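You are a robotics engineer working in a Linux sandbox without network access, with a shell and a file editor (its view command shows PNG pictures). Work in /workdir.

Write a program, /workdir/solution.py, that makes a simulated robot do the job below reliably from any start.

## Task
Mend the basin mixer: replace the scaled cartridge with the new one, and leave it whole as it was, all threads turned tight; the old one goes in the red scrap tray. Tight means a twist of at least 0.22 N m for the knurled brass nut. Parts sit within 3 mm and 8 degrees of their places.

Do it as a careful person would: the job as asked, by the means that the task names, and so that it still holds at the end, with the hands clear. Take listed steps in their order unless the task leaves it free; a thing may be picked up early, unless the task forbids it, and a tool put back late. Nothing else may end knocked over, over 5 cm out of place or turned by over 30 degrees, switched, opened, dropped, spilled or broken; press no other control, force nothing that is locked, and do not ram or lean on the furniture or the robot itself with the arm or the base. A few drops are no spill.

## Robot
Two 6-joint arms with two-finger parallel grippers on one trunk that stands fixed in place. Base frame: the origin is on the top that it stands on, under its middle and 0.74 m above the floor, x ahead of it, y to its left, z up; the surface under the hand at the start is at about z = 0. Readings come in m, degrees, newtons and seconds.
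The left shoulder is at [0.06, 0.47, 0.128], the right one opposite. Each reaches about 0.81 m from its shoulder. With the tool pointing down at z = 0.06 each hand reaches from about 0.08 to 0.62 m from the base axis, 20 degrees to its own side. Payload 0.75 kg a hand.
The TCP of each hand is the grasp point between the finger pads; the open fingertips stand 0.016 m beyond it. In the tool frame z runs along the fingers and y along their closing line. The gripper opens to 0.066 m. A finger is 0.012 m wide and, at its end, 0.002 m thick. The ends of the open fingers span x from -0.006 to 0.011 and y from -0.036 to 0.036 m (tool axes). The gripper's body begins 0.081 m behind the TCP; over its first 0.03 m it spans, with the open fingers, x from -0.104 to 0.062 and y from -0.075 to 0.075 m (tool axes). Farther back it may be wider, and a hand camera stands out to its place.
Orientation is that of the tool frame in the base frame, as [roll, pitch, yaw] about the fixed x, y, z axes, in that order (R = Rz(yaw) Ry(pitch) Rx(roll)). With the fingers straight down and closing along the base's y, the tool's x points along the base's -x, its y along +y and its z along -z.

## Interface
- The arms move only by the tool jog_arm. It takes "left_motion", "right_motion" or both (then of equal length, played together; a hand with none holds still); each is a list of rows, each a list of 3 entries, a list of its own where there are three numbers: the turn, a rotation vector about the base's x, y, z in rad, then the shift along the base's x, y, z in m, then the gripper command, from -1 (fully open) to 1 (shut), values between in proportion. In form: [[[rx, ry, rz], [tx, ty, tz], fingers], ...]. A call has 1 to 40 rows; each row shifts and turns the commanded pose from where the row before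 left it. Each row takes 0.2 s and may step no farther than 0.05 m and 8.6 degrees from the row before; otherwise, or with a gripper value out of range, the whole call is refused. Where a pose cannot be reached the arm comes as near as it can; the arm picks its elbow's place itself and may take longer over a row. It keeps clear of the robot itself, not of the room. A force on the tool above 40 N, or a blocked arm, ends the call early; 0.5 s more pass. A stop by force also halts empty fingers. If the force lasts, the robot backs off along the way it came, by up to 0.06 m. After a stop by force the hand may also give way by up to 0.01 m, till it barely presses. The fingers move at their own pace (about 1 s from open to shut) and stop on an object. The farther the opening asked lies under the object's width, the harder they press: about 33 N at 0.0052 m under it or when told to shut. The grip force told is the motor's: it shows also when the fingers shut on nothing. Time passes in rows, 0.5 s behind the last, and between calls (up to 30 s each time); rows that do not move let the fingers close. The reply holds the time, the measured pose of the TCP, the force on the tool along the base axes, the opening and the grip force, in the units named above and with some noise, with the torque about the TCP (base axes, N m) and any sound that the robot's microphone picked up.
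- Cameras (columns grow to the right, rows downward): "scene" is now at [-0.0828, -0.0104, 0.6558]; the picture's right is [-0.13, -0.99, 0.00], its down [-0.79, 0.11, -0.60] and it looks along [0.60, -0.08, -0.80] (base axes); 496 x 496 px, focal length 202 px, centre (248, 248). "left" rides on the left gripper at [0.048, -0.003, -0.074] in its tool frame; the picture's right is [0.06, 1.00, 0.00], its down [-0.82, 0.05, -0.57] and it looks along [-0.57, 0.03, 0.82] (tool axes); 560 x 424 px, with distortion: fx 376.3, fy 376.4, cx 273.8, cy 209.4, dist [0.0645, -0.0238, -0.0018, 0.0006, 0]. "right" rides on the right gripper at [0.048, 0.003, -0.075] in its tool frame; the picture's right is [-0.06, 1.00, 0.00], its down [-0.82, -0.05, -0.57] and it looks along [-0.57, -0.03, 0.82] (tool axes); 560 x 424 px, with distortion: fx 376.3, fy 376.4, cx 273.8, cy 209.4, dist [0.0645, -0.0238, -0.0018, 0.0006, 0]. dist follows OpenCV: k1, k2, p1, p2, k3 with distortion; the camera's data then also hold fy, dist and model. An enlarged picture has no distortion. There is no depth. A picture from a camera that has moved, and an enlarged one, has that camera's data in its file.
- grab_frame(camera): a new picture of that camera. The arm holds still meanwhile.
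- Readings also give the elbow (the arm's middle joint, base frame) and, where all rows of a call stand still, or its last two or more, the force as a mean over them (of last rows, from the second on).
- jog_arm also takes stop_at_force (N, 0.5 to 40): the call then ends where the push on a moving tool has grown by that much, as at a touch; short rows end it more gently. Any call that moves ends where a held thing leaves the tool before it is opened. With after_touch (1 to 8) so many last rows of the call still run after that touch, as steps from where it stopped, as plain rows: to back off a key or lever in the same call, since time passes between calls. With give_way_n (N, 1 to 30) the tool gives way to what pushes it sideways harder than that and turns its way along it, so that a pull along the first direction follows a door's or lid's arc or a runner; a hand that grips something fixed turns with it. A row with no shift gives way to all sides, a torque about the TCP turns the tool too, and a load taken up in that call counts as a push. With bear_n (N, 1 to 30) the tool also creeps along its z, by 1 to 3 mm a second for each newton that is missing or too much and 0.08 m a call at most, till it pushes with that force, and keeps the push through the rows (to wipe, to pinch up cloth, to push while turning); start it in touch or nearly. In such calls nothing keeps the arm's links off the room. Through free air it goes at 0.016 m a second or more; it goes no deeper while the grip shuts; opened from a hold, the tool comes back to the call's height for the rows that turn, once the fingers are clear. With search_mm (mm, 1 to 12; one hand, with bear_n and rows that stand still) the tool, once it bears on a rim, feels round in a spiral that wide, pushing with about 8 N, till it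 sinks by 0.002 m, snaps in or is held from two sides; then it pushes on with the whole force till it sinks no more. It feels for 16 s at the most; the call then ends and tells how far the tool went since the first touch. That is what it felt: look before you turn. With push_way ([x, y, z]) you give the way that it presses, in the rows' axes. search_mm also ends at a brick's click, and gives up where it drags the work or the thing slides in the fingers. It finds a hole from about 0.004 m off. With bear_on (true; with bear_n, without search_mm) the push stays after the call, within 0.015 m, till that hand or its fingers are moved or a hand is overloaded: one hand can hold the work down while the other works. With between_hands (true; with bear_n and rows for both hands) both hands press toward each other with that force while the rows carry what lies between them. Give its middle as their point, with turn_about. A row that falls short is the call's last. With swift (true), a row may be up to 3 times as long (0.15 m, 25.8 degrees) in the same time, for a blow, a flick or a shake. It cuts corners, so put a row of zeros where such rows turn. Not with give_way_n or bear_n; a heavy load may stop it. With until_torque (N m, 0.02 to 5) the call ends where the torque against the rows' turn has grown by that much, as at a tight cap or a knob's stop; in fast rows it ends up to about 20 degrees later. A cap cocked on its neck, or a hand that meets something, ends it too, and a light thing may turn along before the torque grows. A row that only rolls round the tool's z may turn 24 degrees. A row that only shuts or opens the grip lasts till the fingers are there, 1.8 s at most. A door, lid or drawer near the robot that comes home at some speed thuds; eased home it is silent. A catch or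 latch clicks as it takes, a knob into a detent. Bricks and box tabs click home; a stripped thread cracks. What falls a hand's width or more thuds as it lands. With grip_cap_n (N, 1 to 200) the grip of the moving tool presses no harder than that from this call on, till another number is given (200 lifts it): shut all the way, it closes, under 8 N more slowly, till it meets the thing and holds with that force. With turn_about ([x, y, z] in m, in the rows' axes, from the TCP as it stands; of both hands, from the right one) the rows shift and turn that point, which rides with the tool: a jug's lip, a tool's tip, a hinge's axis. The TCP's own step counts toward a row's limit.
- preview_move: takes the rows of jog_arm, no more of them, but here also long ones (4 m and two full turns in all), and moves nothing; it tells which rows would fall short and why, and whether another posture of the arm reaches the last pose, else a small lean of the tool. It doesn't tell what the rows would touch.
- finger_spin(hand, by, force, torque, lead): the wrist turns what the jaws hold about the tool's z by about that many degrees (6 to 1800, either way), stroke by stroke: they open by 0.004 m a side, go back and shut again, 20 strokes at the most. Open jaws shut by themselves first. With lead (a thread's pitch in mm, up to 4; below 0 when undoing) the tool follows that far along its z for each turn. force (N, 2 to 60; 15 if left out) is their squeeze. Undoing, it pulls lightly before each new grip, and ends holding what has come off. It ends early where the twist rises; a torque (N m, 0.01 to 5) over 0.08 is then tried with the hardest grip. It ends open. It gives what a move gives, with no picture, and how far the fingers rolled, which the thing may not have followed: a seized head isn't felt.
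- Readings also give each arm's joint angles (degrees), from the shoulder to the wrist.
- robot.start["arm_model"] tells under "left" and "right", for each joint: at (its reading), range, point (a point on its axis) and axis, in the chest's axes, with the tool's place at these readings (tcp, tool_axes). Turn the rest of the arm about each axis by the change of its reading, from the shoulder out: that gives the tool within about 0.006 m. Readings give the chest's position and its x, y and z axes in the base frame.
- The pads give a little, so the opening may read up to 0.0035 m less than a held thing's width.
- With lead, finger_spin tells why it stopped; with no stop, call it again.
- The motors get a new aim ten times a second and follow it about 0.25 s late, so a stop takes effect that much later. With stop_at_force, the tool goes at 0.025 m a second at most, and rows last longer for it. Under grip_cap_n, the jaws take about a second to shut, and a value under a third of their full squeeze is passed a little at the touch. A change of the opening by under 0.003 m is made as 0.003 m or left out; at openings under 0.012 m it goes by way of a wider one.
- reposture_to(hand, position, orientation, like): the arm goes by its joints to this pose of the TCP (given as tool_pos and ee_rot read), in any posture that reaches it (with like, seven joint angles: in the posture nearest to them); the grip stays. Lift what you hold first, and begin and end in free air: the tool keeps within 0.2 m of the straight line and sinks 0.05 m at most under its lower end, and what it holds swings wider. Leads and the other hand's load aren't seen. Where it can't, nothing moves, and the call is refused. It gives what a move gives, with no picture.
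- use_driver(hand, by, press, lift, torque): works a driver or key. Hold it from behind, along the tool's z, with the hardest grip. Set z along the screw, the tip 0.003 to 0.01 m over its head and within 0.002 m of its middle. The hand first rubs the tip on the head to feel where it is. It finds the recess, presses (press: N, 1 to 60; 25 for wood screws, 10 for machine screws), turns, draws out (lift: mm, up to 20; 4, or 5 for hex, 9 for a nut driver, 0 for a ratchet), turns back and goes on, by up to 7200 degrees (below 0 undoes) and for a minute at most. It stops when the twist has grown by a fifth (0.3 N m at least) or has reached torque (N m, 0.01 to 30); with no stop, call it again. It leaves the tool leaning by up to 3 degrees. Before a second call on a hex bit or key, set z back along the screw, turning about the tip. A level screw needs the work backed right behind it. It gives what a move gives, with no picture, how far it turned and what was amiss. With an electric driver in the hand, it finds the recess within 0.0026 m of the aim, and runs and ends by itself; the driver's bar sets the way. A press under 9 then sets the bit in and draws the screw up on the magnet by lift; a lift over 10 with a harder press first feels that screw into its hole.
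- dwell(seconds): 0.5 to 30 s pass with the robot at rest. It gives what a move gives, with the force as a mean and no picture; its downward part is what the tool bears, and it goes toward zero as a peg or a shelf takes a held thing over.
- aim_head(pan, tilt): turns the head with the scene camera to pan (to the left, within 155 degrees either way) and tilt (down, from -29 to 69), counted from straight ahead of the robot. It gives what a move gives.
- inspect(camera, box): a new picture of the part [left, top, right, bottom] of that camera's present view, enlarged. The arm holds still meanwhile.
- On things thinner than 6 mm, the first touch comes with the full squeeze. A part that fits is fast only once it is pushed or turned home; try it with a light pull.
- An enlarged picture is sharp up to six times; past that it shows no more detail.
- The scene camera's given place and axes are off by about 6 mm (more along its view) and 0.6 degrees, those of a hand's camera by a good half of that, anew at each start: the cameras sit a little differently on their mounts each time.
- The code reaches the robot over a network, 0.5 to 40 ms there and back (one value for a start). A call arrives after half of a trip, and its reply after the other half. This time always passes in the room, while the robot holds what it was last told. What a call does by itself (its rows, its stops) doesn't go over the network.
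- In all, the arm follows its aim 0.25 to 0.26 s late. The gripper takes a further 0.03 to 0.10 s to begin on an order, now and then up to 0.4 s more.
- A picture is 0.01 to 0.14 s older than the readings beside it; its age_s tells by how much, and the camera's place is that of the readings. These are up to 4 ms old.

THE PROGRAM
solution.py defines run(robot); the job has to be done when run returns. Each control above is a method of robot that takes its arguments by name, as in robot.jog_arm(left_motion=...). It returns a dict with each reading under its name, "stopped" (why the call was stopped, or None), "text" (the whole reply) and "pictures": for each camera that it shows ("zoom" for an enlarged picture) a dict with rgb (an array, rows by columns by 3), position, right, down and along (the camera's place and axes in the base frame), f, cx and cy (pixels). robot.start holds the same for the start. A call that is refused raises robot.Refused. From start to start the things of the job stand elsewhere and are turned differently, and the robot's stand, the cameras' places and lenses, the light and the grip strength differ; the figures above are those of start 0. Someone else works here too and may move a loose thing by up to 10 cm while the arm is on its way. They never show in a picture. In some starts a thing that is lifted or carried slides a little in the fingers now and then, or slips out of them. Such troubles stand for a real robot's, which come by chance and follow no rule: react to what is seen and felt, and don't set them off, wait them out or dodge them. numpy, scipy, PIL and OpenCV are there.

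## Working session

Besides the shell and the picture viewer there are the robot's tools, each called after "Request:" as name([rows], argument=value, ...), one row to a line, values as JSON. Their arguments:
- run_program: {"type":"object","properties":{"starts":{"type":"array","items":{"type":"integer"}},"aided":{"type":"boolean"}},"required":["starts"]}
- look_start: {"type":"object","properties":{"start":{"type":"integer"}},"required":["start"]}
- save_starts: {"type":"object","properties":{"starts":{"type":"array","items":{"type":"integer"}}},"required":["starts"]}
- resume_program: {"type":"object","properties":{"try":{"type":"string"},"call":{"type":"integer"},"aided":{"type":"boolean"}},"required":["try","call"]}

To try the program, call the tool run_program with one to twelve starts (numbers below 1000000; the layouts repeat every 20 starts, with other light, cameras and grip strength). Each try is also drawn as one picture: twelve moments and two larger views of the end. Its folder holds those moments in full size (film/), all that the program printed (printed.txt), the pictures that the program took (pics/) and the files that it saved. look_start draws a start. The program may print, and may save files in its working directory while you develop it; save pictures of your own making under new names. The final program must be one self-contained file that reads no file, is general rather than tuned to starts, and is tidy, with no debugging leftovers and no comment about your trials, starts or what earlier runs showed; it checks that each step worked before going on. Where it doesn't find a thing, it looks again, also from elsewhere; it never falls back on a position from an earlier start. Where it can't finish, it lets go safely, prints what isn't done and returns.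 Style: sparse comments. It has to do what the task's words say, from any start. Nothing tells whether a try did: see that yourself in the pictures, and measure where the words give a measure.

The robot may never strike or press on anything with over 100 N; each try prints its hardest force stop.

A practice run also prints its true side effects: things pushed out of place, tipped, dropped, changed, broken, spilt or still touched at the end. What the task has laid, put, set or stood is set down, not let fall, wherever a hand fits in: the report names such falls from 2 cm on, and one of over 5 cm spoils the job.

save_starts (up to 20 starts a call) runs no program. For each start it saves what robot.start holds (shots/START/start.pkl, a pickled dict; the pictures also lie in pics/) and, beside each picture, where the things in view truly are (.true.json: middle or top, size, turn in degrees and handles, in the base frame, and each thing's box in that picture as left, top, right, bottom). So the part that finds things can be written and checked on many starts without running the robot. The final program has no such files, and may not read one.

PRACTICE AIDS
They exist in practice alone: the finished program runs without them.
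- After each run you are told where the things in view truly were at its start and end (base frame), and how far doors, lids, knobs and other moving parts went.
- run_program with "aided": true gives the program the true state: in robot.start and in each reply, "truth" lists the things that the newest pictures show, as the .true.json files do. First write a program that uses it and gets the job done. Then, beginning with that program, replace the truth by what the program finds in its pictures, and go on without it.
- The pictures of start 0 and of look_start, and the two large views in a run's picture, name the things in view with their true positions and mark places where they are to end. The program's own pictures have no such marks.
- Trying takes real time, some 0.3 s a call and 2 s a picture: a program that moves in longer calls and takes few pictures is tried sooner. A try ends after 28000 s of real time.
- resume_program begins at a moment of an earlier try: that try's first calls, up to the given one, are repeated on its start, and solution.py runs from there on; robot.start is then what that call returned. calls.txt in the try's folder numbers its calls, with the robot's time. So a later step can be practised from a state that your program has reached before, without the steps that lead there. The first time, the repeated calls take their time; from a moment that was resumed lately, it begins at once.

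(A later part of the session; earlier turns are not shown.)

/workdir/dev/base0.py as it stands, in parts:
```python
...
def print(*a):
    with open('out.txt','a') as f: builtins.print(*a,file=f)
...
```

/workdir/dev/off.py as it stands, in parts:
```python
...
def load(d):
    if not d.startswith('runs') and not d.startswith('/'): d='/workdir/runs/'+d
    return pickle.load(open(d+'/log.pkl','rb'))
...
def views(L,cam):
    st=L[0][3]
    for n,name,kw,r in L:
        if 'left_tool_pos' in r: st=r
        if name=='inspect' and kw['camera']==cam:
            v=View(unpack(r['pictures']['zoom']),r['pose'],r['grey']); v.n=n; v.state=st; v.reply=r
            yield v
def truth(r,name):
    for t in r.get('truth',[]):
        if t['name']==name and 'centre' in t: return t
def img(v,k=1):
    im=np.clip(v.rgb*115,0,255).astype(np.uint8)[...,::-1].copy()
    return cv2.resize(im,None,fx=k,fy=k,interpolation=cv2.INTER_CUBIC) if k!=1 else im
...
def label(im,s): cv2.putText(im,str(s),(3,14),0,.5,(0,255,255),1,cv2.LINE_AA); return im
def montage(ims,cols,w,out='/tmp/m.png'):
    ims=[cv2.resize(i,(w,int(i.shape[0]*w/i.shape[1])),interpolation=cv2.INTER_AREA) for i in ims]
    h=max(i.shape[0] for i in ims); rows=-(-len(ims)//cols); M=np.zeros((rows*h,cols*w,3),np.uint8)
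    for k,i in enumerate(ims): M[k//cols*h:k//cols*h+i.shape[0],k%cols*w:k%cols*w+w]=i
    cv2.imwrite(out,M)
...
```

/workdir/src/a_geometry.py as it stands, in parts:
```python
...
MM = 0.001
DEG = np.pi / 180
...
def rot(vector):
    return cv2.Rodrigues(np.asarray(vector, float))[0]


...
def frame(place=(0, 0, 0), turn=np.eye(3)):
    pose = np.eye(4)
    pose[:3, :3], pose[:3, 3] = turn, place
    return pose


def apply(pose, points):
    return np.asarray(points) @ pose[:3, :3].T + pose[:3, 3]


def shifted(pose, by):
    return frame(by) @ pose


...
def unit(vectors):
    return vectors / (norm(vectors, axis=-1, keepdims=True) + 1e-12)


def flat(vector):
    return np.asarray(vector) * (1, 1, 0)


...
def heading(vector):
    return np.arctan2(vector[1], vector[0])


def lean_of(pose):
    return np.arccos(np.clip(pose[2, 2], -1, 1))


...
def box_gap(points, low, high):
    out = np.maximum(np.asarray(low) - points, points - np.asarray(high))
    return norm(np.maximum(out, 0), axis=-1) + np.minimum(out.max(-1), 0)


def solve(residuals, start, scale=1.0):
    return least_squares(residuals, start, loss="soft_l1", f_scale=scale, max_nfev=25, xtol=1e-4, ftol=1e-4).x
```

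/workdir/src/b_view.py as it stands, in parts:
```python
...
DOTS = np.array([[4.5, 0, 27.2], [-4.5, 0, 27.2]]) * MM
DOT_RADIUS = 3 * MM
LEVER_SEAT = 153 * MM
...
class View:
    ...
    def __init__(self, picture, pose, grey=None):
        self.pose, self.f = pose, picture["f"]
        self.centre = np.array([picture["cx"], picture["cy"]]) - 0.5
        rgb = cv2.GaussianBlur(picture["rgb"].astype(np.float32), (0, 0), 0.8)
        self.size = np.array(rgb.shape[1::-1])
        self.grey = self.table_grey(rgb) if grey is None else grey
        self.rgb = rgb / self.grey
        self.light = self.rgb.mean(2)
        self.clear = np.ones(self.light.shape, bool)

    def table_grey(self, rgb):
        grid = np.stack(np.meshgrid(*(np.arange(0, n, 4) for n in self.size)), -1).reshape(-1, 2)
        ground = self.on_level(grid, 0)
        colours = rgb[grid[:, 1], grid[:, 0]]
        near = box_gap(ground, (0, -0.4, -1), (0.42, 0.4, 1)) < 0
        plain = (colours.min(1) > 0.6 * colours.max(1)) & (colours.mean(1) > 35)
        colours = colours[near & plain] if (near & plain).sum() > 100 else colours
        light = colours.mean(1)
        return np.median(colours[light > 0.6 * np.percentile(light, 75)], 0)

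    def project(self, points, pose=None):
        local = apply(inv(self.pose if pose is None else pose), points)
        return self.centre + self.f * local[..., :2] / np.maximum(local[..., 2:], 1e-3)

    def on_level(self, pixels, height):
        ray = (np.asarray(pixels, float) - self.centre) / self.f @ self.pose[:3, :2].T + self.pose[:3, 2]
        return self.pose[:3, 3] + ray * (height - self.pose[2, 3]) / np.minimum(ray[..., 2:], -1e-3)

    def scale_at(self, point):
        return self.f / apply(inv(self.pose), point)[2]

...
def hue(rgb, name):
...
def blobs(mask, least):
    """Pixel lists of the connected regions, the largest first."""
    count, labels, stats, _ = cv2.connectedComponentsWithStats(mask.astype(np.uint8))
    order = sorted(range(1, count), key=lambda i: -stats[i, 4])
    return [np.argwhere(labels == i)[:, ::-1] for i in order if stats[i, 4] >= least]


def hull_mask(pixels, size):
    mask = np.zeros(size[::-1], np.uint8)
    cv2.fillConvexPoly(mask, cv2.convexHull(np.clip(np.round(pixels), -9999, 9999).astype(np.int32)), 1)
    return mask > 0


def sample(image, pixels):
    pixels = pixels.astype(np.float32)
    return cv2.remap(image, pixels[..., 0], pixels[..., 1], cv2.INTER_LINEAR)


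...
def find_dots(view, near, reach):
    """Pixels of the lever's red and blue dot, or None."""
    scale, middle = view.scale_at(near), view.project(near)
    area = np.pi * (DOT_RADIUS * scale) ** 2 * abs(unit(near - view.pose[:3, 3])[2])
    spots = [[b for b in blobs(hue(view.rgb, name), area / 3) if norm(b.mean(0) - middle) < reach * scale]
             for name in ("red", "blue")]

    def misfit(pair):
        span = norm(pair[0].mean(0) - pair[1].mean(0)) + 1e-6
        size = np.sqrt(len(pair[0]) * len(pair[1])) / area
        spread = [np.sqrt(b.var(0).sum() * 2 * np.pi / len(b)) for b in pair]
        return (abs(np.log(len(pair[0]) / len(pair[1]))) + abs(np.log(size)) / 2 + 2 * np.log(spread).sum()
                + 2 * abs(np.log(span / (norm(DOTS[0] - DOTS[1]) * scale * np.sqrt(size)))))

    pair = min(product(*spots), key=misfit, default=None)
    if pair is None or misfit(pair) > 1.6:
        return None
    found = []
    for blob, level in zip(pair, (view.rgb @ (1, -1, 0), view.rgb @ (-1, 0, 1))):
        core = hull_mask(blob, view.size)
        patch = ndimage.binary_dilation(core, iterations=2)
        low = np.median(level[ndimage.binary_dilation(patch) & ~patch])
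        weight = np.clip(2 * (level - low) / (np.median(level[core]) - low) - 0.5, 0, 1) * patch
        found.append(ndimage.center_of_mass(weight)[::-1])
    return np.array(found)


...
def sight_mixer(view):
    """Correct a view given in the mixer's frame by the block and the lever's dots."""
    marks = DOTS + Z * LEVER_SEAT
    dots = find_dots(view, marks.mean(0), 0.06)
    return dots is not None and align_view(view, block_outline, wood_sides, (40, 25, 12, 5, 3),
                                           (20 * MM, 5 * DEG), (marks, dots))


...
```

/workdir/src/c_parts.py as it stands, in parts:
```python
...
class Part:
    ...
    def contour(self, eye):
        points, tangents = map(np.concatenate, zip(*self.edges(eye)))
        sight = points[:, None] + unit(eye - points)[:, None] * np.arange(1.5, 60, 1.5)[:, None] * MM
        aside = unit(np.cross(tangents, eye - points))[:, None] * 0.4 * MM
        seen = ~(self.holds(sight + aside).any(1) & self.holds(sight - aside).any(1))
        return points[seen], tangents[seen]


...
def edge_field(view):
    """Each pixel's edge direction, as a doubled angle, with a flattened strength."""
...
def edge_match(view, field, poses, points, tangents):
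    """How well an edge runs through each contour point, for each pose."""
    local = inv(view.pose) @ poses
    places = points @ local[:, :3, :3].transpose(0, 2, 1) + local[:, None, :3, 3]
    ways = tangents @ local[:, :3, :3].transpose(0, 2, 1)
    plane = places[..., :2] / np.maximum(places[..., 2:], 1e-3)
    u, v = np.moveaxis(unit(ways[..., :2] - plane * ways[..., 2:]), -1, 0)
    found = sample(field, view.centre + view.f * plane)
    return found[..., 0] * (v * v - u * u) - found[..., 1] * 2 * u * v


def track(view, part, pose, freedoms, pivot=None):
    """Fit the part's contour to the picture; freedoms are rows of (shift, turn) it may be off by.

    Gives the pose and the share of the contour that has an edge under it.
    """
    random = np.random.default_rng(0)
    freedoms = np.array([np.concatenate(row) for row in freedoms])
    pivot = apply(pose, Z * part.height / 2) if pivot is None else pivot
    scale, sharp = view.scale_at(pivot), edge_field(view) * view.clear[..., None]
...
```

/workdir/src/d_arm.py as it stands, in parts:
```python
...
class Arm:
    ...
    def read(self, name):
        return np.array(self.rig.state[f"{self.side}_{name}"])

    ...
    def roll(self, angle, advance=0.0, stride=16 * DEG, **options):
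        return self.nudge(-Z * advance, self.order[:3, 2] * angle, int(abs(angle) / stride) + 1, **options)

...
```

View /tmp/m.png

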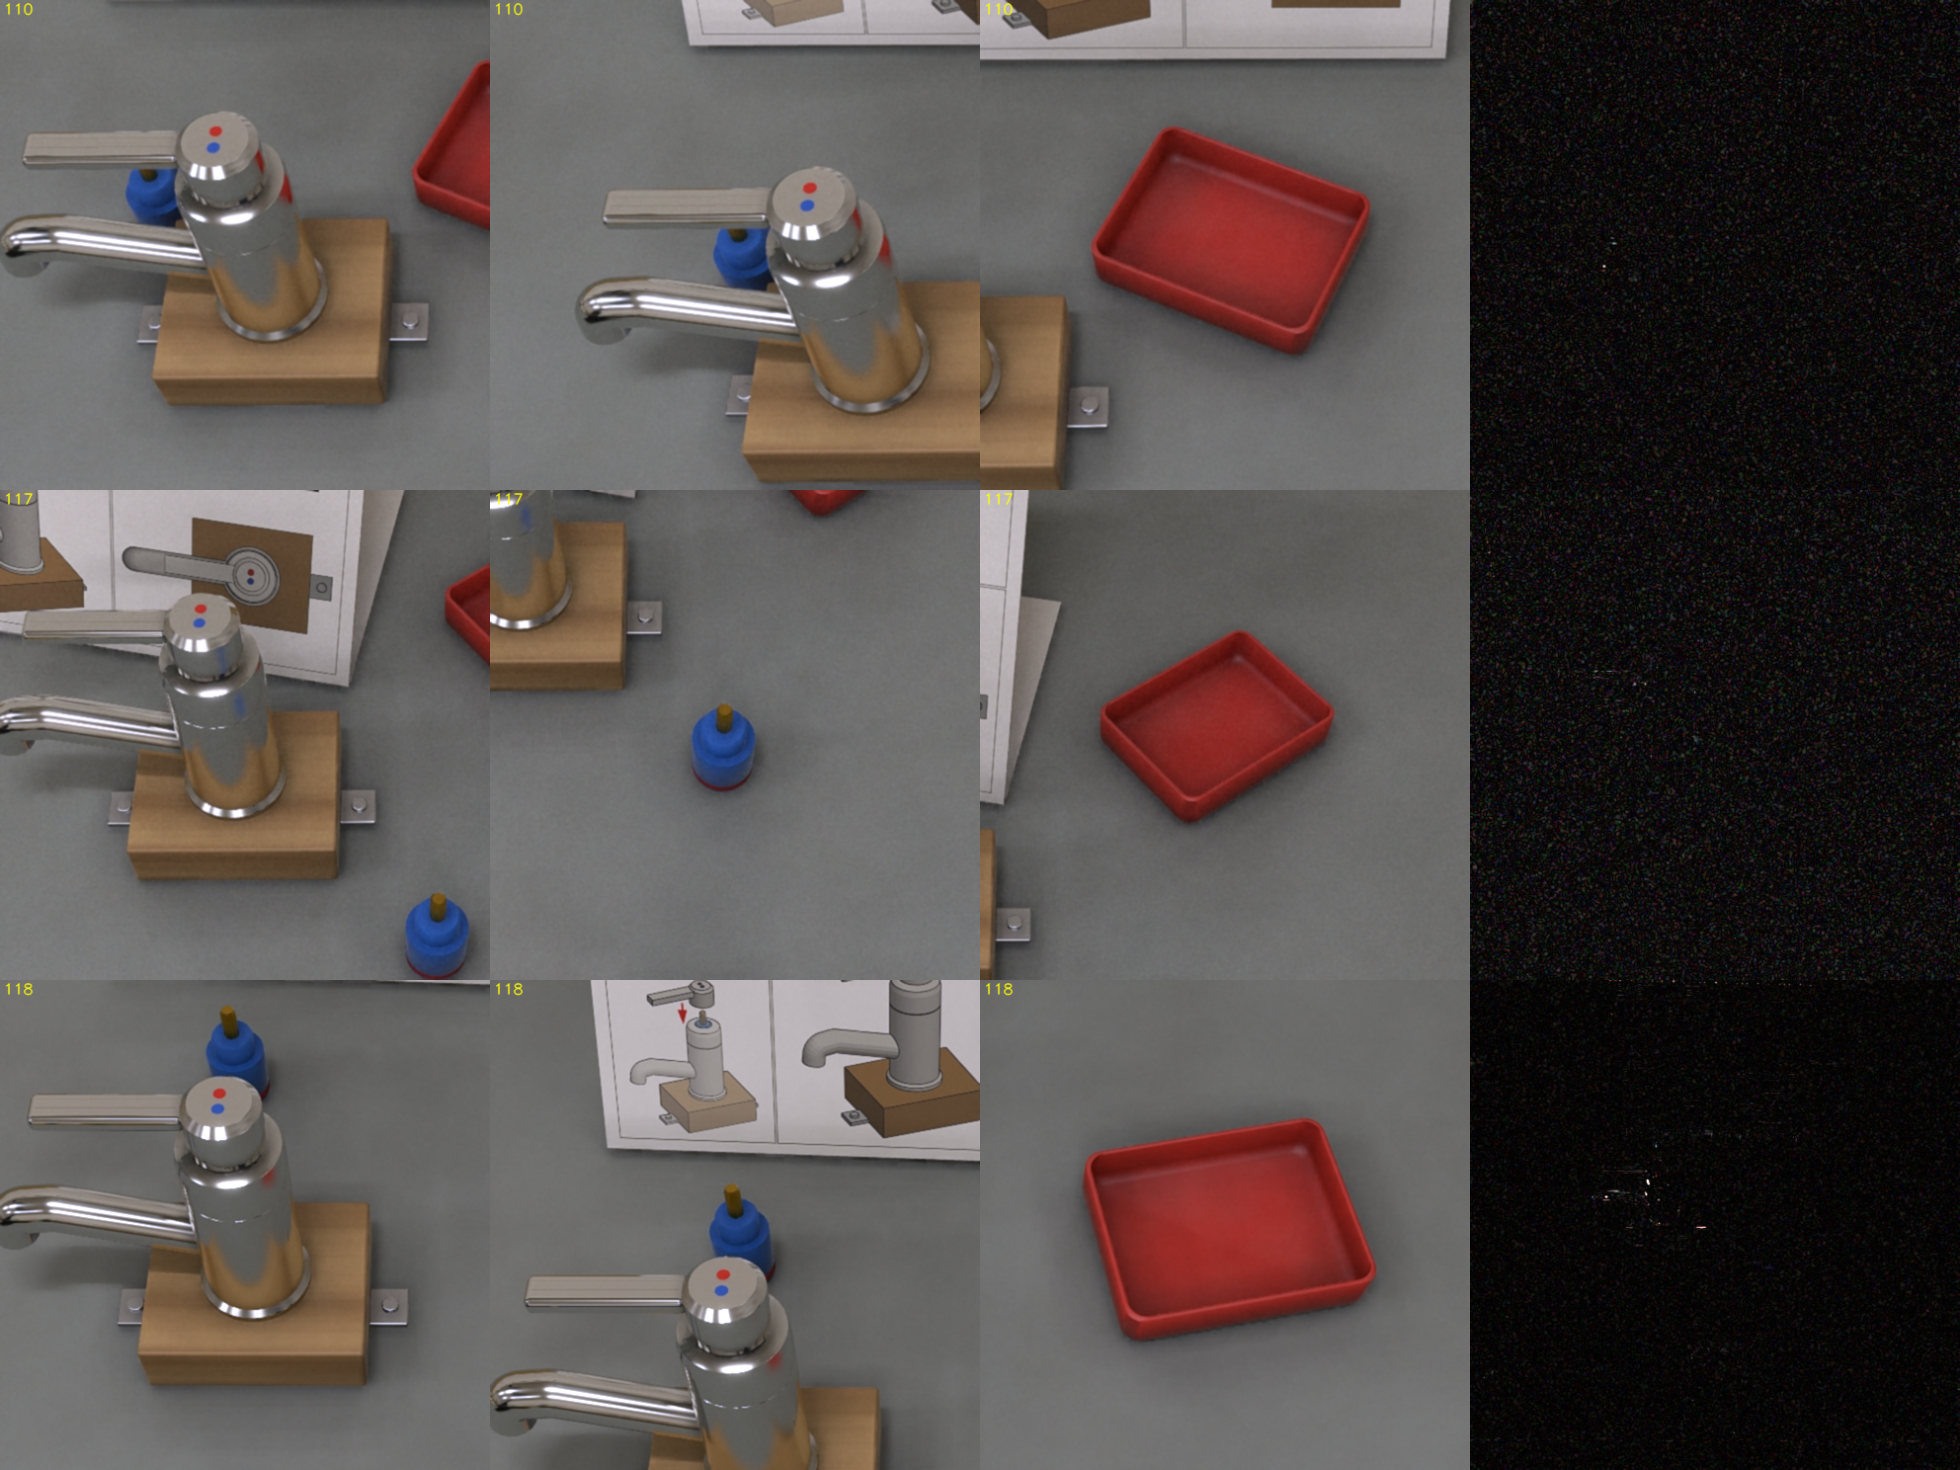

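```bash
cd /workdir
python3 - <<'E'
import re
p='src/a_geometry.py'; s=open(p).read()
s=s.replace('''def apply(pose, points):
    return np.asarray(points) @ pose[:3, :3].T + pose[:3, 3]
''','''def frames(places, turns):
    poses = np.tile(np.eye(4), (len(turns), 1, 1))
    poses[:, :3, :3], poses[:, :3, 3] = Rotation.from_rotvec(turns).as_matrix(), places
    return poses


def apply(pose, points):
    """The points in the pose's outer frame; a stack of poses gives a stack of point lists."""
    place = pose[:3, 3] if pose.ndim == 2 else pose[:, None, :3, 3]
    return np.asarray(points) @ pose[..., :3, :3].swapaxes(-1, -2) + place
''')
s=s.replace("np.arctan2(vector[1], vector[0])","np.arctan2(vector[..., 1], vector[..., 0])").replace("np.clip(pose[2, 2], -1, 1)","np.clip(pose[..., 2, 2], -1, 1)")
s=s.replace('''def solve(''','''def drum_gap(points, radius, height):
    return box_gap(np.stack([norm(points[..., :2], axis=-1), points[..., 2]], -1), (-1, 0), (radius, height))


def evolve(score, size, stages, count=3000):
    """The best of a population of normal samples, bred once for each stage."""
    random = np.random.default_rng(0)
    samples = np.r_[np.zeros((1, size)), random.normal(size=(count, size))]
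    for stage in stages:
        elite = samples[np.argsort(-score(samples, stage))[:24]]
        parents, a, b = elite[random.integers(0, len(elite), (3, 600))]
        samples = np.r_[elite, parents + 0.6 * (a - b) + random.normal(size=a.shape) * 0.3 * elite.std(0)]
    return samples[0]


def solve(''')
open(p,'w').write(s)

p='src/c_parts.py'; s=open(p).read()
i=s.index('def track(')
s=s[:i]+'''def track(view, part, pose, shifts, turns=(), pivot=None):
    """Fit the part's contour to the picture, given the shifts and turns that the pose may be off by.

    Gives the pose and the share of the contour that has an edge under it.
    """
    freedoms = np.array([(*shift, 0, 0, 0) for shift in shifts] + [(0, 0, 0, *turn) for turn in turns])
    pivot = apply(pose, part.centre) if pivot is None else pivot
    scale, sharp = view.scale_at(pivot), edge_field(view) * view.clear[..., None]

    def poses_of(samples):
        moves = samples @ freedoms
        return frames(pivot + moves[:, :3], moves[:, 3:]) @ shifted(pose, -pivot)

    def outline(at):
        points, tangents = part.contour(apply(inv(at), view.pose[:3, 3]))
        seen = sample(view.clear, view.project(apply(at, points))[None])[0] > 0.5
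        return (points[seen], tangents[seen]) if seen.mean() > 0.3 else (points, tangents)

    def score(samples, blur):
        field, poses = cv2.GaussianBlur(sharp, (0, 0), np.clip(blur * scale, 0.3, 12)), poses_of(samples)
        return edge_match(view, field, poses, *outline(poses[0])).mean(1) - 0.002 * (samples ** 2).sum(1)

    best = poses_of(evolve(score, len(freedoms), np.geomspace(1.2 * MM, 0.1 * MM, 14))[None])
    return best[0], (edge_match(view, sharp, best, *outline(best[0])) > 0.3).mean()

'''
s=s.replace('''    places = points @ local[:, :3, :3].transpose(0, 2, 1) + local[:, None, :3, 3]
    ways = tangents @ local[:, :3, :3].transpose(0, 2, 1)
''','''    places, ways = apply(local, points), tangents @ local[:, :3, :3].swapaxes(1, 2)
''')
open(p,'w').write(s)
p='src/b_view.py'; s=open(p).read()
s=s.replace("cv2.remap(image, pixels","cv2.remap(np.asarray(image, np.float32), pixels")
open(p,'w').write(s)
E
cat > src/e_scene.py <<'E'

# ---------------------------------------------------------------- scene

TRAY = np.array([65, 50, 28]) * MM
TRAY_FLOOR = 4 * MM
LEAFLET = np.array([96, 210, 265]) * MM


def rectangle(half_x, half_y, height):
    corners = np.array([[1, 1, 1], [-1, 1, 1], [-1, -1, 1], [1, -1, 1]]) * (half_x, half_y, height)
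    return np.concatenate([np.linspace(a, b, 14)[1:-1] for a, b in zip(corners, np.roll(corners, 1, 0))])


def fit_shape(view, image, inside, outside, start):
    """The pose on the table at which the image is high at the inside points and low at the outside ones."""
    points = np.r_[inside, outside]
    weights = np.r_[np.ones(len(inside)), -np.ones(len(outside))] / len(inside)
    scale = view.scale_at(start)

    def poses_of(samples):
        return frames(flat(start + 0.03 * samples), Z * samples * 2)

    def score(samples, blur):
        smooth = cv2.GaussianBlur(image.astype(np.float32), (0, 0), np.clip(blur * scale, 0.3, 20))
        return sample(smooth, view.project(apply(poses_of(samples), points))) @ weights

    best = evolve(score, 3, np.geomspace(12 * MM, 3 * MM, 10))[None]
    return poses_of(best)[0], score(best, 0)[0]


def find_leaflet(view):
    white = (view.light > 1.33) & (norm(view.on_level(view.grid, 0), axis=-1) < 1.3)
    for blob in blobs(ndimage.binary_opening(white), (0.15 * view.f) ** 2):
        inside, outside = (rectangle(0.35 + rim * 4, LEAFLET[1] + rim, 0) + X * 0.35 for rim in (-4 * MM, 4 * MM))
        outside = outside[outside[:, 0] < 0.7]
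        face = np.array([LEAFLET * (1, 0, 1), Y, Z])
        pose, match = fit_shape(view, ndimage.binary_closing(white, iterations=2), inside @ face - X * LEAFLET,
                                outside @ face - X * LEAFLET, view.on_level(blob.mean(0), 0.07))
        if match > 0.5:
            return pose
    return None


def find_tray(view):
    red = hue(view.rgb, "red") & view.clear
    patches = blobs(red, 300)
    if not patches:
        return None
    inside = np.concatenate([rectangle(*(TRAY[:2] - 3 * MM), height) for height in (TRAY_FLOOR, TRAY[2])])
    image = red - 1.0 * (hue(view.rgb, "grey") & view.clear)
    pose, match = fit_shape(view, image, inside, inside[:0], view.on_level(patches[0].mean(0), TRAY[2] / 2))
    return pose if match > 0.35 else None


def find_mixer(view, near):
    """The mixer's pose, y along its spout; the view's pose is corrected to agree with it."""
    marks = DOTS + Z * LEVER_SEAT
    dots = find_dots(view, flat(near) + marks.mean(0), 0.05)
    if dots is None:
        return None
    red, blue = view.on_level(dots, marks[0, 2])
    camera = view.pose
    view.pose = inv(frame(flat(red + blue) / 2, rot(Z * heading(red - blue)))) @ camera
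    if not sight_mixer(view):
        return None
    seen = camera @ inv(view.pose)
    mixer = frame(flat(apply(seen, Z * 0.1)), rot(Z * heading(seen[:, 0])))
    view.pose = mixer @ view.pose
    return mixer

E
python3 - <<'E'
p='/workdir/src/b_view.py'; s=open(p).read()
s=s.replace('''        self.grey = self.table_grey(rgb) if''','''        self.grid = np.stack(np.meshgrid(*map(np.arange, self.size)), -1)
        self.grey = self.table_grey(rgb) if''').replace('''        grid = np.stack(np.meshgrid(*(np.arange(0, n, 4) for n in self.size)), -1).reshape(-1, 2)
        ground = self.on_level(grid, 0)
        colours = rgb[grid[:, 1], grid[:, 0]]
''','''        ground, colours = self.on_level(self.grid[::4, ::4], 0).reshape(-1, 3), rgb[::4, ::4].reshape(-1, 3)
''')
open(p,'w').write(s)
E
cat > dev/a17.py <<'E'
exec(open('/workdir/dev/off.py').read())
ims=[]
for d in sorted(glob.glob('runs/01[78]_*')):
    L=load(d); V=list(views(L,'scene')); v=V[0]
    T={}
    for e in L:
        for t in e[3].get('truth',[]): T[t['name']]=np.r_[t.get('centre',t.get('top'))[:2],0,t['yaw']]
    t0=time.time()
    W=[(len(b)/v.scale_at(v.on_level(b.mean(0),.03))**2,v.on_level(b.mean(0),.03)) for b in blobs(hue(v.rgb,'warm'),200)]
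    near=min(W,key=lambda w:abs(np.log(w[0]/.009)))
    M=find_mixer(V[1],near[1])
    if M is None: print(d,'no mixer'); continue
    C=frame(T['chrome cover'][:3])@inv(M); v.pose=V[1].pose
    lf=find_leaflet(v); tr=find_tray(v); im=img(v)
    s=f"{d[-3:]} near {near[0]:.4f} {((near[1]-M[:3,3])*1e3).round()[:2]} mixer err {((M[:3,3]-T['chrome cover'][:3])*1e3).round(1)[:2]} {heading(M[:,0])/DEG:.1f}"
    if tr is not None:
        dots(im,v.project(apply(tr,rectangle(*TRAY)))); tr=C@tr; s+=f" tray {((tr[:3,3]-T['red scrap tray'][:3])*1e3).round(1)[:2]} {(heading(tr[:,0])/DEG-T['red scrap tray'][3]+90)%180-90:.1f}"
    if lf is not None:
        dots(im,v.project(apply(lf,np.r_[rectangle(*LEAFLET[:2],0),rectangle(0,*LEAFLET[1:])]))); lf=C@lf
        if 'mixer leaflet' in T: s+=f" leaf {((lf[:3,3]-T['mixer leaflet'][:3])*1e3).round(1)[:2]} {heading(lf[:,0])/DEG-T['mixer leaflet'][3]-90:.1f}"
    else: s+=' NO LEAF'
    print(s,round(time.time()-t0,1)); ims.append(label(im,d[-3:]))
montage(ims,5,300)
E
python3 dev/a17.py
```

```text
100 near 0.0098 [-19.  -6.] mixer err [-0.5 -0.8] 0.6 tray [ 0.5 -1.3] -0.9 leaf [210.7 108.7] -3.4 0.3
101 near 0.0099 [-17.  -5.] mixer err [-3.3  0.5] 0.1 tray [ 1.1 -1.8] -0.1 leaf [1.4 4.7] 2.9 0.3
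102 near 0.0096 [-21.  -3.] mixer err [7.3 9.4] 0.3 tray [ 0.1 -0. ] -0.5 leaf [ 96.3 -27.1] 17.3 0.3
103 near 0.0096 [-24.  -7.] mixer err [10.5 -3.4] 0.5 tray [ 0.9 -1.4] -0.7 leaf [129.8 -36.7] 184.2 0.3
104 near 0.0098 [-20.  -8.] mixer err [-1.1  0.2] -0.1 tray [ 0.7 -2.8] 1.0 leaf [101.9 -28.4] 185.5 0.3
105 near 0.0101 [-14.  -4.] mixer err [6.8 1.7] -0.2 tray [ 0.2 -1.3] -0.4 leaf [143.5  66.1] -15.5 0.3
106 near 0.0098 [-14.  -4.] mixer err [-10.1   1.5] 0.1 tray [ 0.5 -0.7] -0.2 leaf [ 74.6 -29.7] 7.2 0.3
107 near 0.0098 [-19.  -6.] mixer err [-0.7 -7.4] 0.0 tray [-0.1 -1.1] -0.8 leaf [163.  49.] -16.2 0.3
108 near 0.0102 [-12.  -7.] mixer err [3.6 1.9] -0.2 tray [0.3 0.3] -0.2 leaf [141.5  58.6] -17.0 0.3
109 near 0.0102 [-14.  -4.] mixer err [ 4.6 -0.4] -0.3 tray [ 0.  -2.2] -0.3 leaf [10.1 -2.2] -1.7 0.3
110 near 0.0098 [-19.  -9.] mixer err [-0.3 -3.9] 0.5 tray [1.3 0.4] 0.2 0.3
111 near 0.0102 [-13.  -5.] mixer err [ 8.1 -0.1] 0.2 tray [-0.5 -0.2] 0.2 leaf [111.5  75.4] -24.0 0.3
112 near 0.0097 [-17.  -5.] mixer err [-0.4 -1.1] 0.1 tray [ 0.3 -0.2] 0.1 leaf [187.6  53.1] 6.6 0.3
113 near 0.0098 [-16.  -6.] mixer err [6.1 1.2] -0.4 tray [ 0.3 -0.1] 0.1 leaf [122.6  50.2] -19.4 0.3
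114 near 0.0094 [-22.  -5.] mixer err [13.9 -8.2] 0.3 tray [ 0.6 -0.8] -1.1 leaf [110.2 -29.5] 19.3 0.3
115 near 0.0094 [-22.  -4.] mixer err [4.9 5.9] 0.3 tray [ 0.8 -0.3] 0.3 leaf [134.4 -29.5] 187.6 0.3
116 near 0.0095 [-21.  -5.] mixer err [-3.6 -0.9] -0.4 tray [ 1.  -0.9] 1.0 leaf [ 96.9 -31.3] 16.4 0.3
runs/018_start117 no mixer
118 near 0.0097 [-22.  -6.] mixer err [ 3. -0.] -0.0 tray [-0.5  0. ] -0.4 0.3
119 near 0.0099 [-18.  -5.] mixer err [ 0.3 -1.2] 0.1 tray [ 0.3 -0.8] -0.6 NO LEAF 0.3
```

```bash
cd /workdir && python3 - <<'E'
exec(open('/workdir/dev/off.py').read())
ims=[]
for d in ['017_start100','017_start103','018_start117','018_start119']:
    L=load(d); V=list(views(L,'scene')); v=V[0]
    white = (v.light > 1.33) & (norm(v.on_level(v.grid, 0), axis=-1) < 1.3)
    im=img(v); im[ndimage.binary_opening(white)]=(0,255,0); im[hue(v.rgb,'warm')]=(255,0,255); ims.append(im)
    print([(round(len(b)/v.scale_at(v.on_level(b.mean(0),.03))**2,4),v.on_level(b.mean(0),.03)) for b in blobs(hue(v.rgb,'warm'),200)])
montage(ims,4,480)
E
```

```text
[(np.float64(0.2231), array([ 0.981 , -0.1768,  0.03  ])), (np.float64(0.0122), array([-0.1028, -0.1992,  0.03  ])), (np.float64(0.0115), array([-0.1045,  0.1905,  0.03  ])), (np.float64(0.0098), array([0.2856, 0.0932, 0.03  ])), (np.float64(0.0038), array([0.6   , 0.0538, 0.03  ])), (np.float64(0.0028), array([0.5175, 0.2009, 0.03  ])), (np.float64(0.0031), array([0.7227, 0.4366, 0.03  ])), (np.float64(0.0026), array([0.8322, 0.2119, 0.03  ]))]
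[(np.float64(0.1298), array([ 0.9749, -0.4434,  0.03  ])), (np.float64(0.0945), array([0.9676, 0.5086, 0.03  ])), (np.float64(0.0152), array([-0.0977, -0.2026,  0.03  ])), (np.float64(0.0149), array([-0.0989,  0.1879,  0.03  ])), (np.float64(0.0096), array([0.2912, 0.0892, 0.03  ])), (np.float64(0.0037), array([ 0.5549, -0.0841,  0.03  ])), (np.float64(0.0025), array([0.5645, 0.0725, 0.03  ])), (np.float64(0.0027), array([0.8711, 0.2184, 0.03  ])), (np.float64(0.0024), array([ 0.8412, -0.0149,  0.03  ]))]
[(np.float64(0.2408), array([ 0.9853, -0.1649,  0.03  ])), (np.float64(0.0111), array([-0.1056, -0.1961,  0.03  ])), (np.float64(0.0089), array([-0.1081,  0.1913,  0.03  ])), (np.float64(0.0101), array([0.2872, 0.1052, 0.03  ])), (np.float64(0.003), array([0.4767, 0.1045, 0.03  ])), (np.float64(0.0025), array([0.4689, 0.2696, 0.03  ])), (np.float64(0.0027), array([0.7503, 0.4896, 0.03  ])), (np.float64(0.0024), array([0.7401, 0.2469, 0.03  ]))]
[(np.float64(0.2083), array([ 0.9694, -0.0476,  0.03  ])), (np.float64(0.0121), array([-0.1042, -0.1952,  0.03  ])), (np.float64(0.012), array([-0.1039,  0.1955,  0.03  ])), (np.float64(0.0099), array([0.2871, 0.0937, 0.03  ])), (np.float64(0.0039), array([ 0.6013, -0.1276,  0.03  ])), (np.float64(0.0028), array([0.5573, 0.036 , 0.03  ])), (np.float64(0.003), array([0.8186, 0.2134, 0.03  ])), (np.float64(0.0025), array([ 0.8692, -0.0334,  0.03  ]))]
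```

View /tmp/m.png

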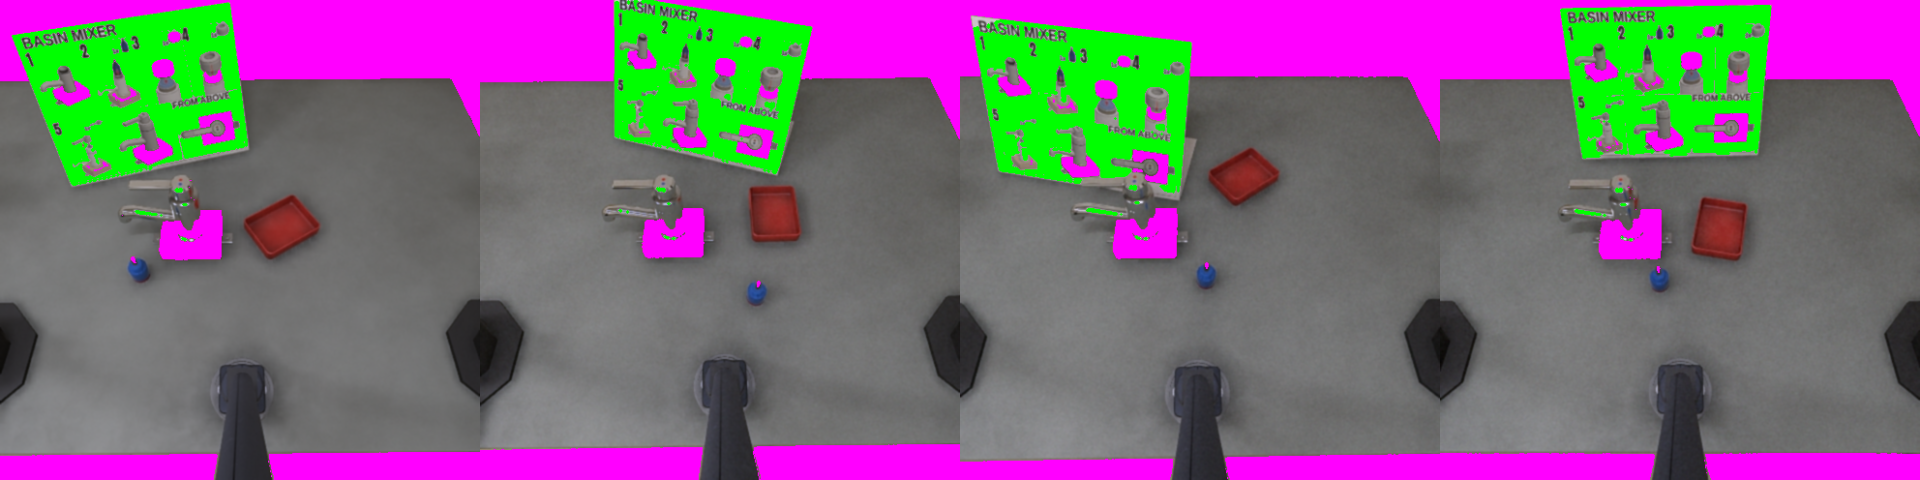

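```bash
cd /workdir && python3 - <<'E'
p='src/e_scene.py'; s=open(p).read()
i=s.index('def find_leaflet'); j=s.index('def find_tray')
s=s[:i]+'''def find_leaflet(view):
    """The pose of the folded leaflet, x toward its back."""
    face = np.array([LEAFLET * (1, 0, 1), LEAFLET * Y, Z])
    inside, outside = ((rectangle(0.5 + rim, 1 + rim, 0) + X / 2) @ face - X * LEAFLET for rim in (-0.025, 0.025))
    near = norm(view.on_level(view.grid, 0), axis=-1) < 1.4
    for least in (1.25, 1.35, 1.17):
        for blob in blobs(ndimage.binary_opening(near & (view.light > least)), (0.2 * view.f) ** 2):
            pose, match = fit_shape(view, hull_mask(blob, view.size), inside, outside, view.on_level(blob.mean(0), 0.11))
            if match > 0.55:
                return pose
    return None


'''+s[j:]
open(p,'w').write(s)
E
sed -i "s/near=min(W,key=lambda w:abs(np.log(w\[0\]\/.009)))/near=min(W,key=lambda w:abs(np.log(w[0]\/.009))+(w[1][0]<0))/" dev/a17.py; python3 dev/a17.py
```

```text
100 near 0.0098 [-19.  -6.] mixer err [-0.5 -0.8] 0.6 tray [ 0.5 -1.3] -0.9 leaf [7.2 0.6] 0.3 0.3
101 near 0.0099 [-17.  -5.] mixer err [-3.3  0.5] 0.1 tray [ 1.1 -1.8] -0.1 NO LEAF 0.5
102 near 0.0096 [-21.  -3.] mixer err [7.3 9.4] 0.3 tray [ 0.1 -0. ] -0.5 leaf [51.7 10.6] -2.3 0.3
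103 near 0.0096 [-24.  -7.] mixer err [10.5 -3.4] 0.5 tray [ 0.9 -1.4] -0.7 leaf [ 54.  -15.7] 3.3 0.3
104 near 0.0098 [-20.  -8.] mixer err [-1.1  0.2] -0.1 tray [ 0.7 -2.8] 1.0 leaf [ 56.8 -16.4] 2.1 0.3
105 near 0.0101 [-14.  -4.] mixer err [6.8 1.7] -0.2 tray [ 0.2 -1.3] -0.4 leaf [43.6  0. ] 0.8 0.3
106 near 0.0098 [-14.  -4.] mixer err [-10.1   1.5] 0.1 tray [ 0.5 -0.7] -0.2 NO LEAF 0.5
107 near 0.0098 [-19.  -6.] mixer err [-0.7 -7.4] 0.0 tray [-0.1 -1.1] -0.8 leaf [31.7 -3.7] 2.2 0.3
108 near 0.0102 [-12.  -7.] mixer err [3.6 1.9] -0.2 tray [0.3 0.3] -0.2 leaf [3.1 2.2] 0.4 0.4
109 near 0.0102 [-14.  -4.] mixer err [ 4.6 -0.4] -0.3 tray [ 0.  -2.2] -0.3 leaf [ 6.8 -1.8] -0.2 0.3
110 near 0.0098 [-19.  -9.] mixer err [-0.3 -3.9] 0.5 tray [1.3 0.4] 0.2 0.4
111 near 0.0102 [-13.  -5.] mixer err [ 8.1 -0.1] 0.2 tray [-0.5 -0.2] 0.2 leaf [6.5 1.6] 1.2 0.4
112 near 0.0097 [-17.  -5.] mixer err [-0.4 -1.1] 0.1 tray [ 0.3 -0.2] 0.1 leaf [53.  12.3] -2.6 0.3
113 near 0.0098 [-16.  -6.] mixer err [6.1 1.2] -0.4 tray [ 0.3 -0.1] 0.1 leaf [20.9 -1.8] 1.1 0.3
114 near 0.0094 [-22.  -5.] mixer err [13.9 -8.2] 0.3 tray [ 0.6 -0.8] -1.1 NO LEAF 0.4
115 near 0.0094 [-22.  -4.] mixer err [4.9 5.9] 0.3 tray [ 0.8 -0.3] 0.3 leaf [ 54.  -11.6] 1.7 0.3
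116 near 0.0095 [-21.  -5.] mixer err [-3.6 -0.9] -0.4 tray [ 1.  -0.9] 1.0 leaf [52.6  8.5] -2.2 0.3
117 near 0.0101 [-12.  -3.] mixer err [-6.   8.4] 0.9 tray [ 1.6 -2.3] 0.1 leaf [57.4 -5.6] 1.8 0.3
118 near 0.0097 [-22.  -6.] mixer err [ 3. -0.] -0.0 tray [-0.5  0. ] -0.4 NO LEAF 0.4
119 near 0.0099 [-18.  -5.] mixer err [ 0.3 -1.2] 0.1 tray [ 0.3 -0.8] -0.6 leaf [ 6.5 -0.6] -0.4 0.3
```

```bash
cd /workdir && python3 - <<'E'
exec(open('/workdir/dev/off.py').read())
for d in ['017_start101','017_start106','017_start108','018_start114']:
    L=load(d); V=list(views(L,'scene')); v=V[0]; T={}
    for e in L:
        for t in e[3].get('truth',[]): T[t['name']]=np.r_[t.get('centre',t.get('top'))[:2],0,t['yaw']]
    M=find_mixer(V[1],T['chrome cover'][:3]); v.pose=inv(frame(T['mixer leaflet'][:3],rot(Z*(T['mixer leaflet'][3]+90)*DEG)))@frame(T['chrome cover'][:3])@inv(M)@V[1].pose
    b=blobs(ndimage.binary_opening((v.light>1.25)&(norm(v.on_level(v.grid,0),axis=-1)<.9)),3000)[0]
    c=cv2.approxPolyDP(cv2.convexHull(b.astype(np.int32)),4,True)[:,0]
    print(d,np.percentile(v.light[b[:,1],b[:,0]],[20,50,80])); print(np.c_[c,v.on_level(c,0),v.on_level(c,.265)])
E
```

```text
017_start101 [1.4533 1.5314 1.5833]
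[[313.     147.      -0.0824  -0.2146   0.      -0.3217  -0.0672   0.265 ]
 [138.     191.      -0.0882   0.2065   0.      -0.3252   0.1819   0.265 ]
 [ 85.      36.       0.5491   0.255    0.       0.0518   0.2105   0.265 ]
 [274.       0.       0.5712  -0.3549   0.       0.0649  -0.1502   0.265 ]
 [304.       0.       0.5417  -0.4489   0.       0.0475  -0.2058   0.265 ]]
017_start106 [1.5084 1.6521 1.6935]
[[425.      65.       0.5074  -0.2714   0.       0.0526  -0.2097   0.265 ]
 [366.     224.      -0.0878  -0.2095   0.      -0.2961  -0.1735   0.265 ]
 [180.     175.      -0.0897   0.2121   0.      -0.2972   0.0735   0.265 ]
 [191.      20.       0.5076   0.4423   0.       0.0527   0.2084   0.265 ]]
017_start108 [1.543  1.6689 1.7269]
[[325.      45.       0.4813  -0.3456   0.       0.0486  -0.2084   0.265 ]
 [315.     205.      -0.0927  -0.2062  -0.      -0.2889  -0.1264   0.265 ]
 [118.     219.      -0.0884   0.2119   0.      -0.2864   0.1194   0.265 ]
 [ 79.      57.       0.4919   0.3632   0.       0.0549   0.2084   0.265 ]]
018_start114 [1.5044 1.597  1.6314]
[[357.       6.       0.5635  -0.378    0.       0.0496  -0.2075   0.265 ]
 [342.     157.      -0.0856  -0.2094   0.      -0.3372  -0.1071   0.265 ]
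 [164.     167.      -0.0886   0.2099   0.      -0.339    0.1428   0.265 ]
 [141.      14.       0.5705   0.3178   0.       0.0537   0.2071   0.265 ]]
```

```bash
cd /workdir && python3 - <<'E'
p='src/e_scene.py'; s=open(p).read()
s=s.replace("[96, 210, 265]","[140, 210, 265]").replace("@ face - X * LEAFLET for","@ face for").replace("The pose of the folded leaflet, x toward its back.","The pose of the middle of the leaning leaflet's foot, x toward its back.").replace("blob.mean(0), 0.11)","blob.mean(0), 0.22)")
open(p,'w').write(s)
E
sed -i "s/lf=C@lf/lf=C@lf@frame(X*.088)/" dev/a17.py; python3 dev/a17.py | cut -c1-4,70-
```

```text
100 ] -0.9 leaf [-1.2 -1.6] 0.5 0.3
101 ] -0.1 leaf [-0.1 -0.5] -0.2 0.3
102 -0.5 leaf [-2.5 -0. ] -0.3 0.3
103 ] -0.7 leaf [-1.5 -1. ] 1.1 0.3
104 8] 1.0 leaf [-1.1 -0.4] 0.6 0.3
105  -0.4 leaf [-3.5 -1.1] 0.7 0.3
106 .7] -0.2 leaf [-2.7  0.4] 0.6 0.3
107 ] -0.8 leaf [-5.7 -1.4] -0.2 0.3
108 0.2 leaf [-3.9  0. ] 0.0 0.3
109 2] -0.3 leaf [-1.4 -1.8] -0.2 0.3
110 0.2 0.3
111 ] 0.2 leaf [-7.4 -0.9] -0.5 0.3
112 ] 0.1 leaf [-1.5  0.6] -0.6 0.3
113  0.1 leaf [-4.8 -0.7] 0.9 0.3
114 ] -1.1 leaf [-2.8 -0.5] 0.0 0.3
115 0.3 leaf [-1.7  1.7] 0.6 0.3
116 9] 1.0 leaf [-1.4  0.4] -0.6 0.3
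117 ] 0.1 leaf [0.9 1. ] 1.4 0.3
118  -0.4 0.3
119 ] -0.6 leaf [-1.7 -0.9] -0.5 0.3
```

```bash
cd /workdir && cat dev/a5.py && python3 - <<'E'
p='src/b_view.py'; s=open(p).read()
i=s.index('    scale, middle = view.scale_at(near)'); j=s.index('    pair = min(product(*spots)')
s=s[:i]+'''    scale, middle = view.scale_at(near), view.project(near)
    area = np.pi * (DOT_RADIUS * scale) ** 2 * abs(unit(near - view.pose[:3, 3])[2])
    spots = [[b for b in blobs(hue(view.rgb, name), area / 3) if norm(b.mean(0) - middle) < reach * scale]
             for name in ("red", "blue")]

    def misfit(pair):
        red, blue = (view.on_level(blob, near[2]) for blob in pair)
        size = norm(red.mean(0) - blue.mean(0)) / norm(DOTS[0] - DOTS[1]) + 1e-6
        radii = np.sqrt([2 * dot.var(0).sum() for dot in (red, blue)]) / size
        return abs(np.log(len(red) / len(blue))) + abs(np.log(size)) + 2 * abs(np.log(radii / DOT_RADIUS)).sum()

'''+s[j:]
open(p,'w').write(s)
E
python3 - <<'E'
exec(open('/workdir/dev/off.py').read())
ims=[]
for d in sorted(glob.glob('runs/013_*')):
    L=load(d); m=np.array(truth(L[0][3],'chrome cover')['centre'])*(1,1,0)
    for cam in('left','right'):
        o=[]
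        for v in views(L,cam):
            v.pose=shifted(v.pose,-m); el=np.arcsin(unit(v.pose[:3,3]-Z*.18)[2])/DEG
            dd=find_dots(v,Z*.18,.06); ok=sight_mixer(v); o.append(f"{el:.0f}{'+' if ok else 'd' if dd is None else 'b'}")
            if not ok: ims.append(label(img(v),o[-1]))
        print(d,cam,o)
montage(ims[:12],4,400)
E
```

```text
exec(open('/workdir/dev/off.py').read())
for d in sys.argv[1:]:
  L=load(d); rig=Rig(Fake(L)); m=np.array(truth(L[0][3],'chrome cover')['centre'])*(1,1,0); M=frame(m)
  ims=[]
  for side in('left','right'):
    a=Arm(rig,side); S=[];tips=[]
    for v in views(L,side):
        rig.state=v.state
        v.pose=inv(M)@v.pose; t=time.time(); ok=sight_mixer(v)
        im=img(v); dots(im,v.project(block_outline(v.pose[:3,3])[0]),(0,255,0) if ok else (0,0,255))
        if ok: S.append((a.reading,M@v.pose))
        v.pose=a.mount; ok2=sight_fingers(v,a.width)
        tip=apply(inv(v.pose),TIP)
        dots(im,v.project(np.array([TIP+(x,s*a.width/2,0) for x in(-.005,.005) for s in(-1,1)])),(0,255,0) if ok2 else (0,0,255),r=2)
        if ok2: tips.append(tip)
        print(side,v.n,ok,ok2,tip*1e3,round(time.time()-t,2)); ims.append(label(im,v.n))
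    rig.state=L[0][3]
    if S:
        nom=a.mount; print('fit',a.fit_errors(S,tips,nom)); print(a.errors[:10]/DEG,a.errors[10:]*1e3,(inv(nom)@a.mount)[:3,3]*1e3,rotvec(inv(nom)@a.mount)/DEG)
        for rd,cam in S:
            miss=inv(cam)@a.corrected(rd,a.errors)@a.mount; print('   ',(apply(miss,Z*.1)-Z*.1)*1e3,rotvec(miss)/DEG)
  montage(ims,5,400)
runs/013_start0 left ['50+', '31+', '48+', '50+', '26+', '26+', '49+', '50+', '50+', '71+', '62+', '22+', '21+', '21+', '31+']
runs/013_start0 right ['29+', '26+', '26+', '21+', '21d', '21+', '31+']
runs/013_start14 left ['50+', '31+', '49+', '24+', '27+', '49+', '22+', '21+', '22d', '31+']
runs/013_start14 right ['50+', '30+', '49+', '24+', '27+', '49+', '21+', '21d', '21+', '31+']
runs/013_start28 left ['50+', '31+', '48+', '50+', '26+', '25b', '49+', '50+', '50+', '71+', '61+', '22+', '21+', '21+']
runs/013_start28 right ['29+', '26+', '26+', '21+', '22+', '22+', '30+']
runs/013_start50 left ['49+', '31+', '47+', '50+', '26+', '25+', '49b', '50+', '50+', '70+', '61+', '22+', '21+', '21d', '31+']
runs/013_start50 right ['30+', '25+', '25+', '21+', '21d', '21+', '31+']
runs/013_start71 left ['50+', '31+', '48+', '50+', '26+', '25+', '48+', '51+', '49+', '70+', '61+', '22+', '20+', '21+', '31+']
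runs/013_start71 right ['29+', '21d', '22d', '21d', '30+']
```

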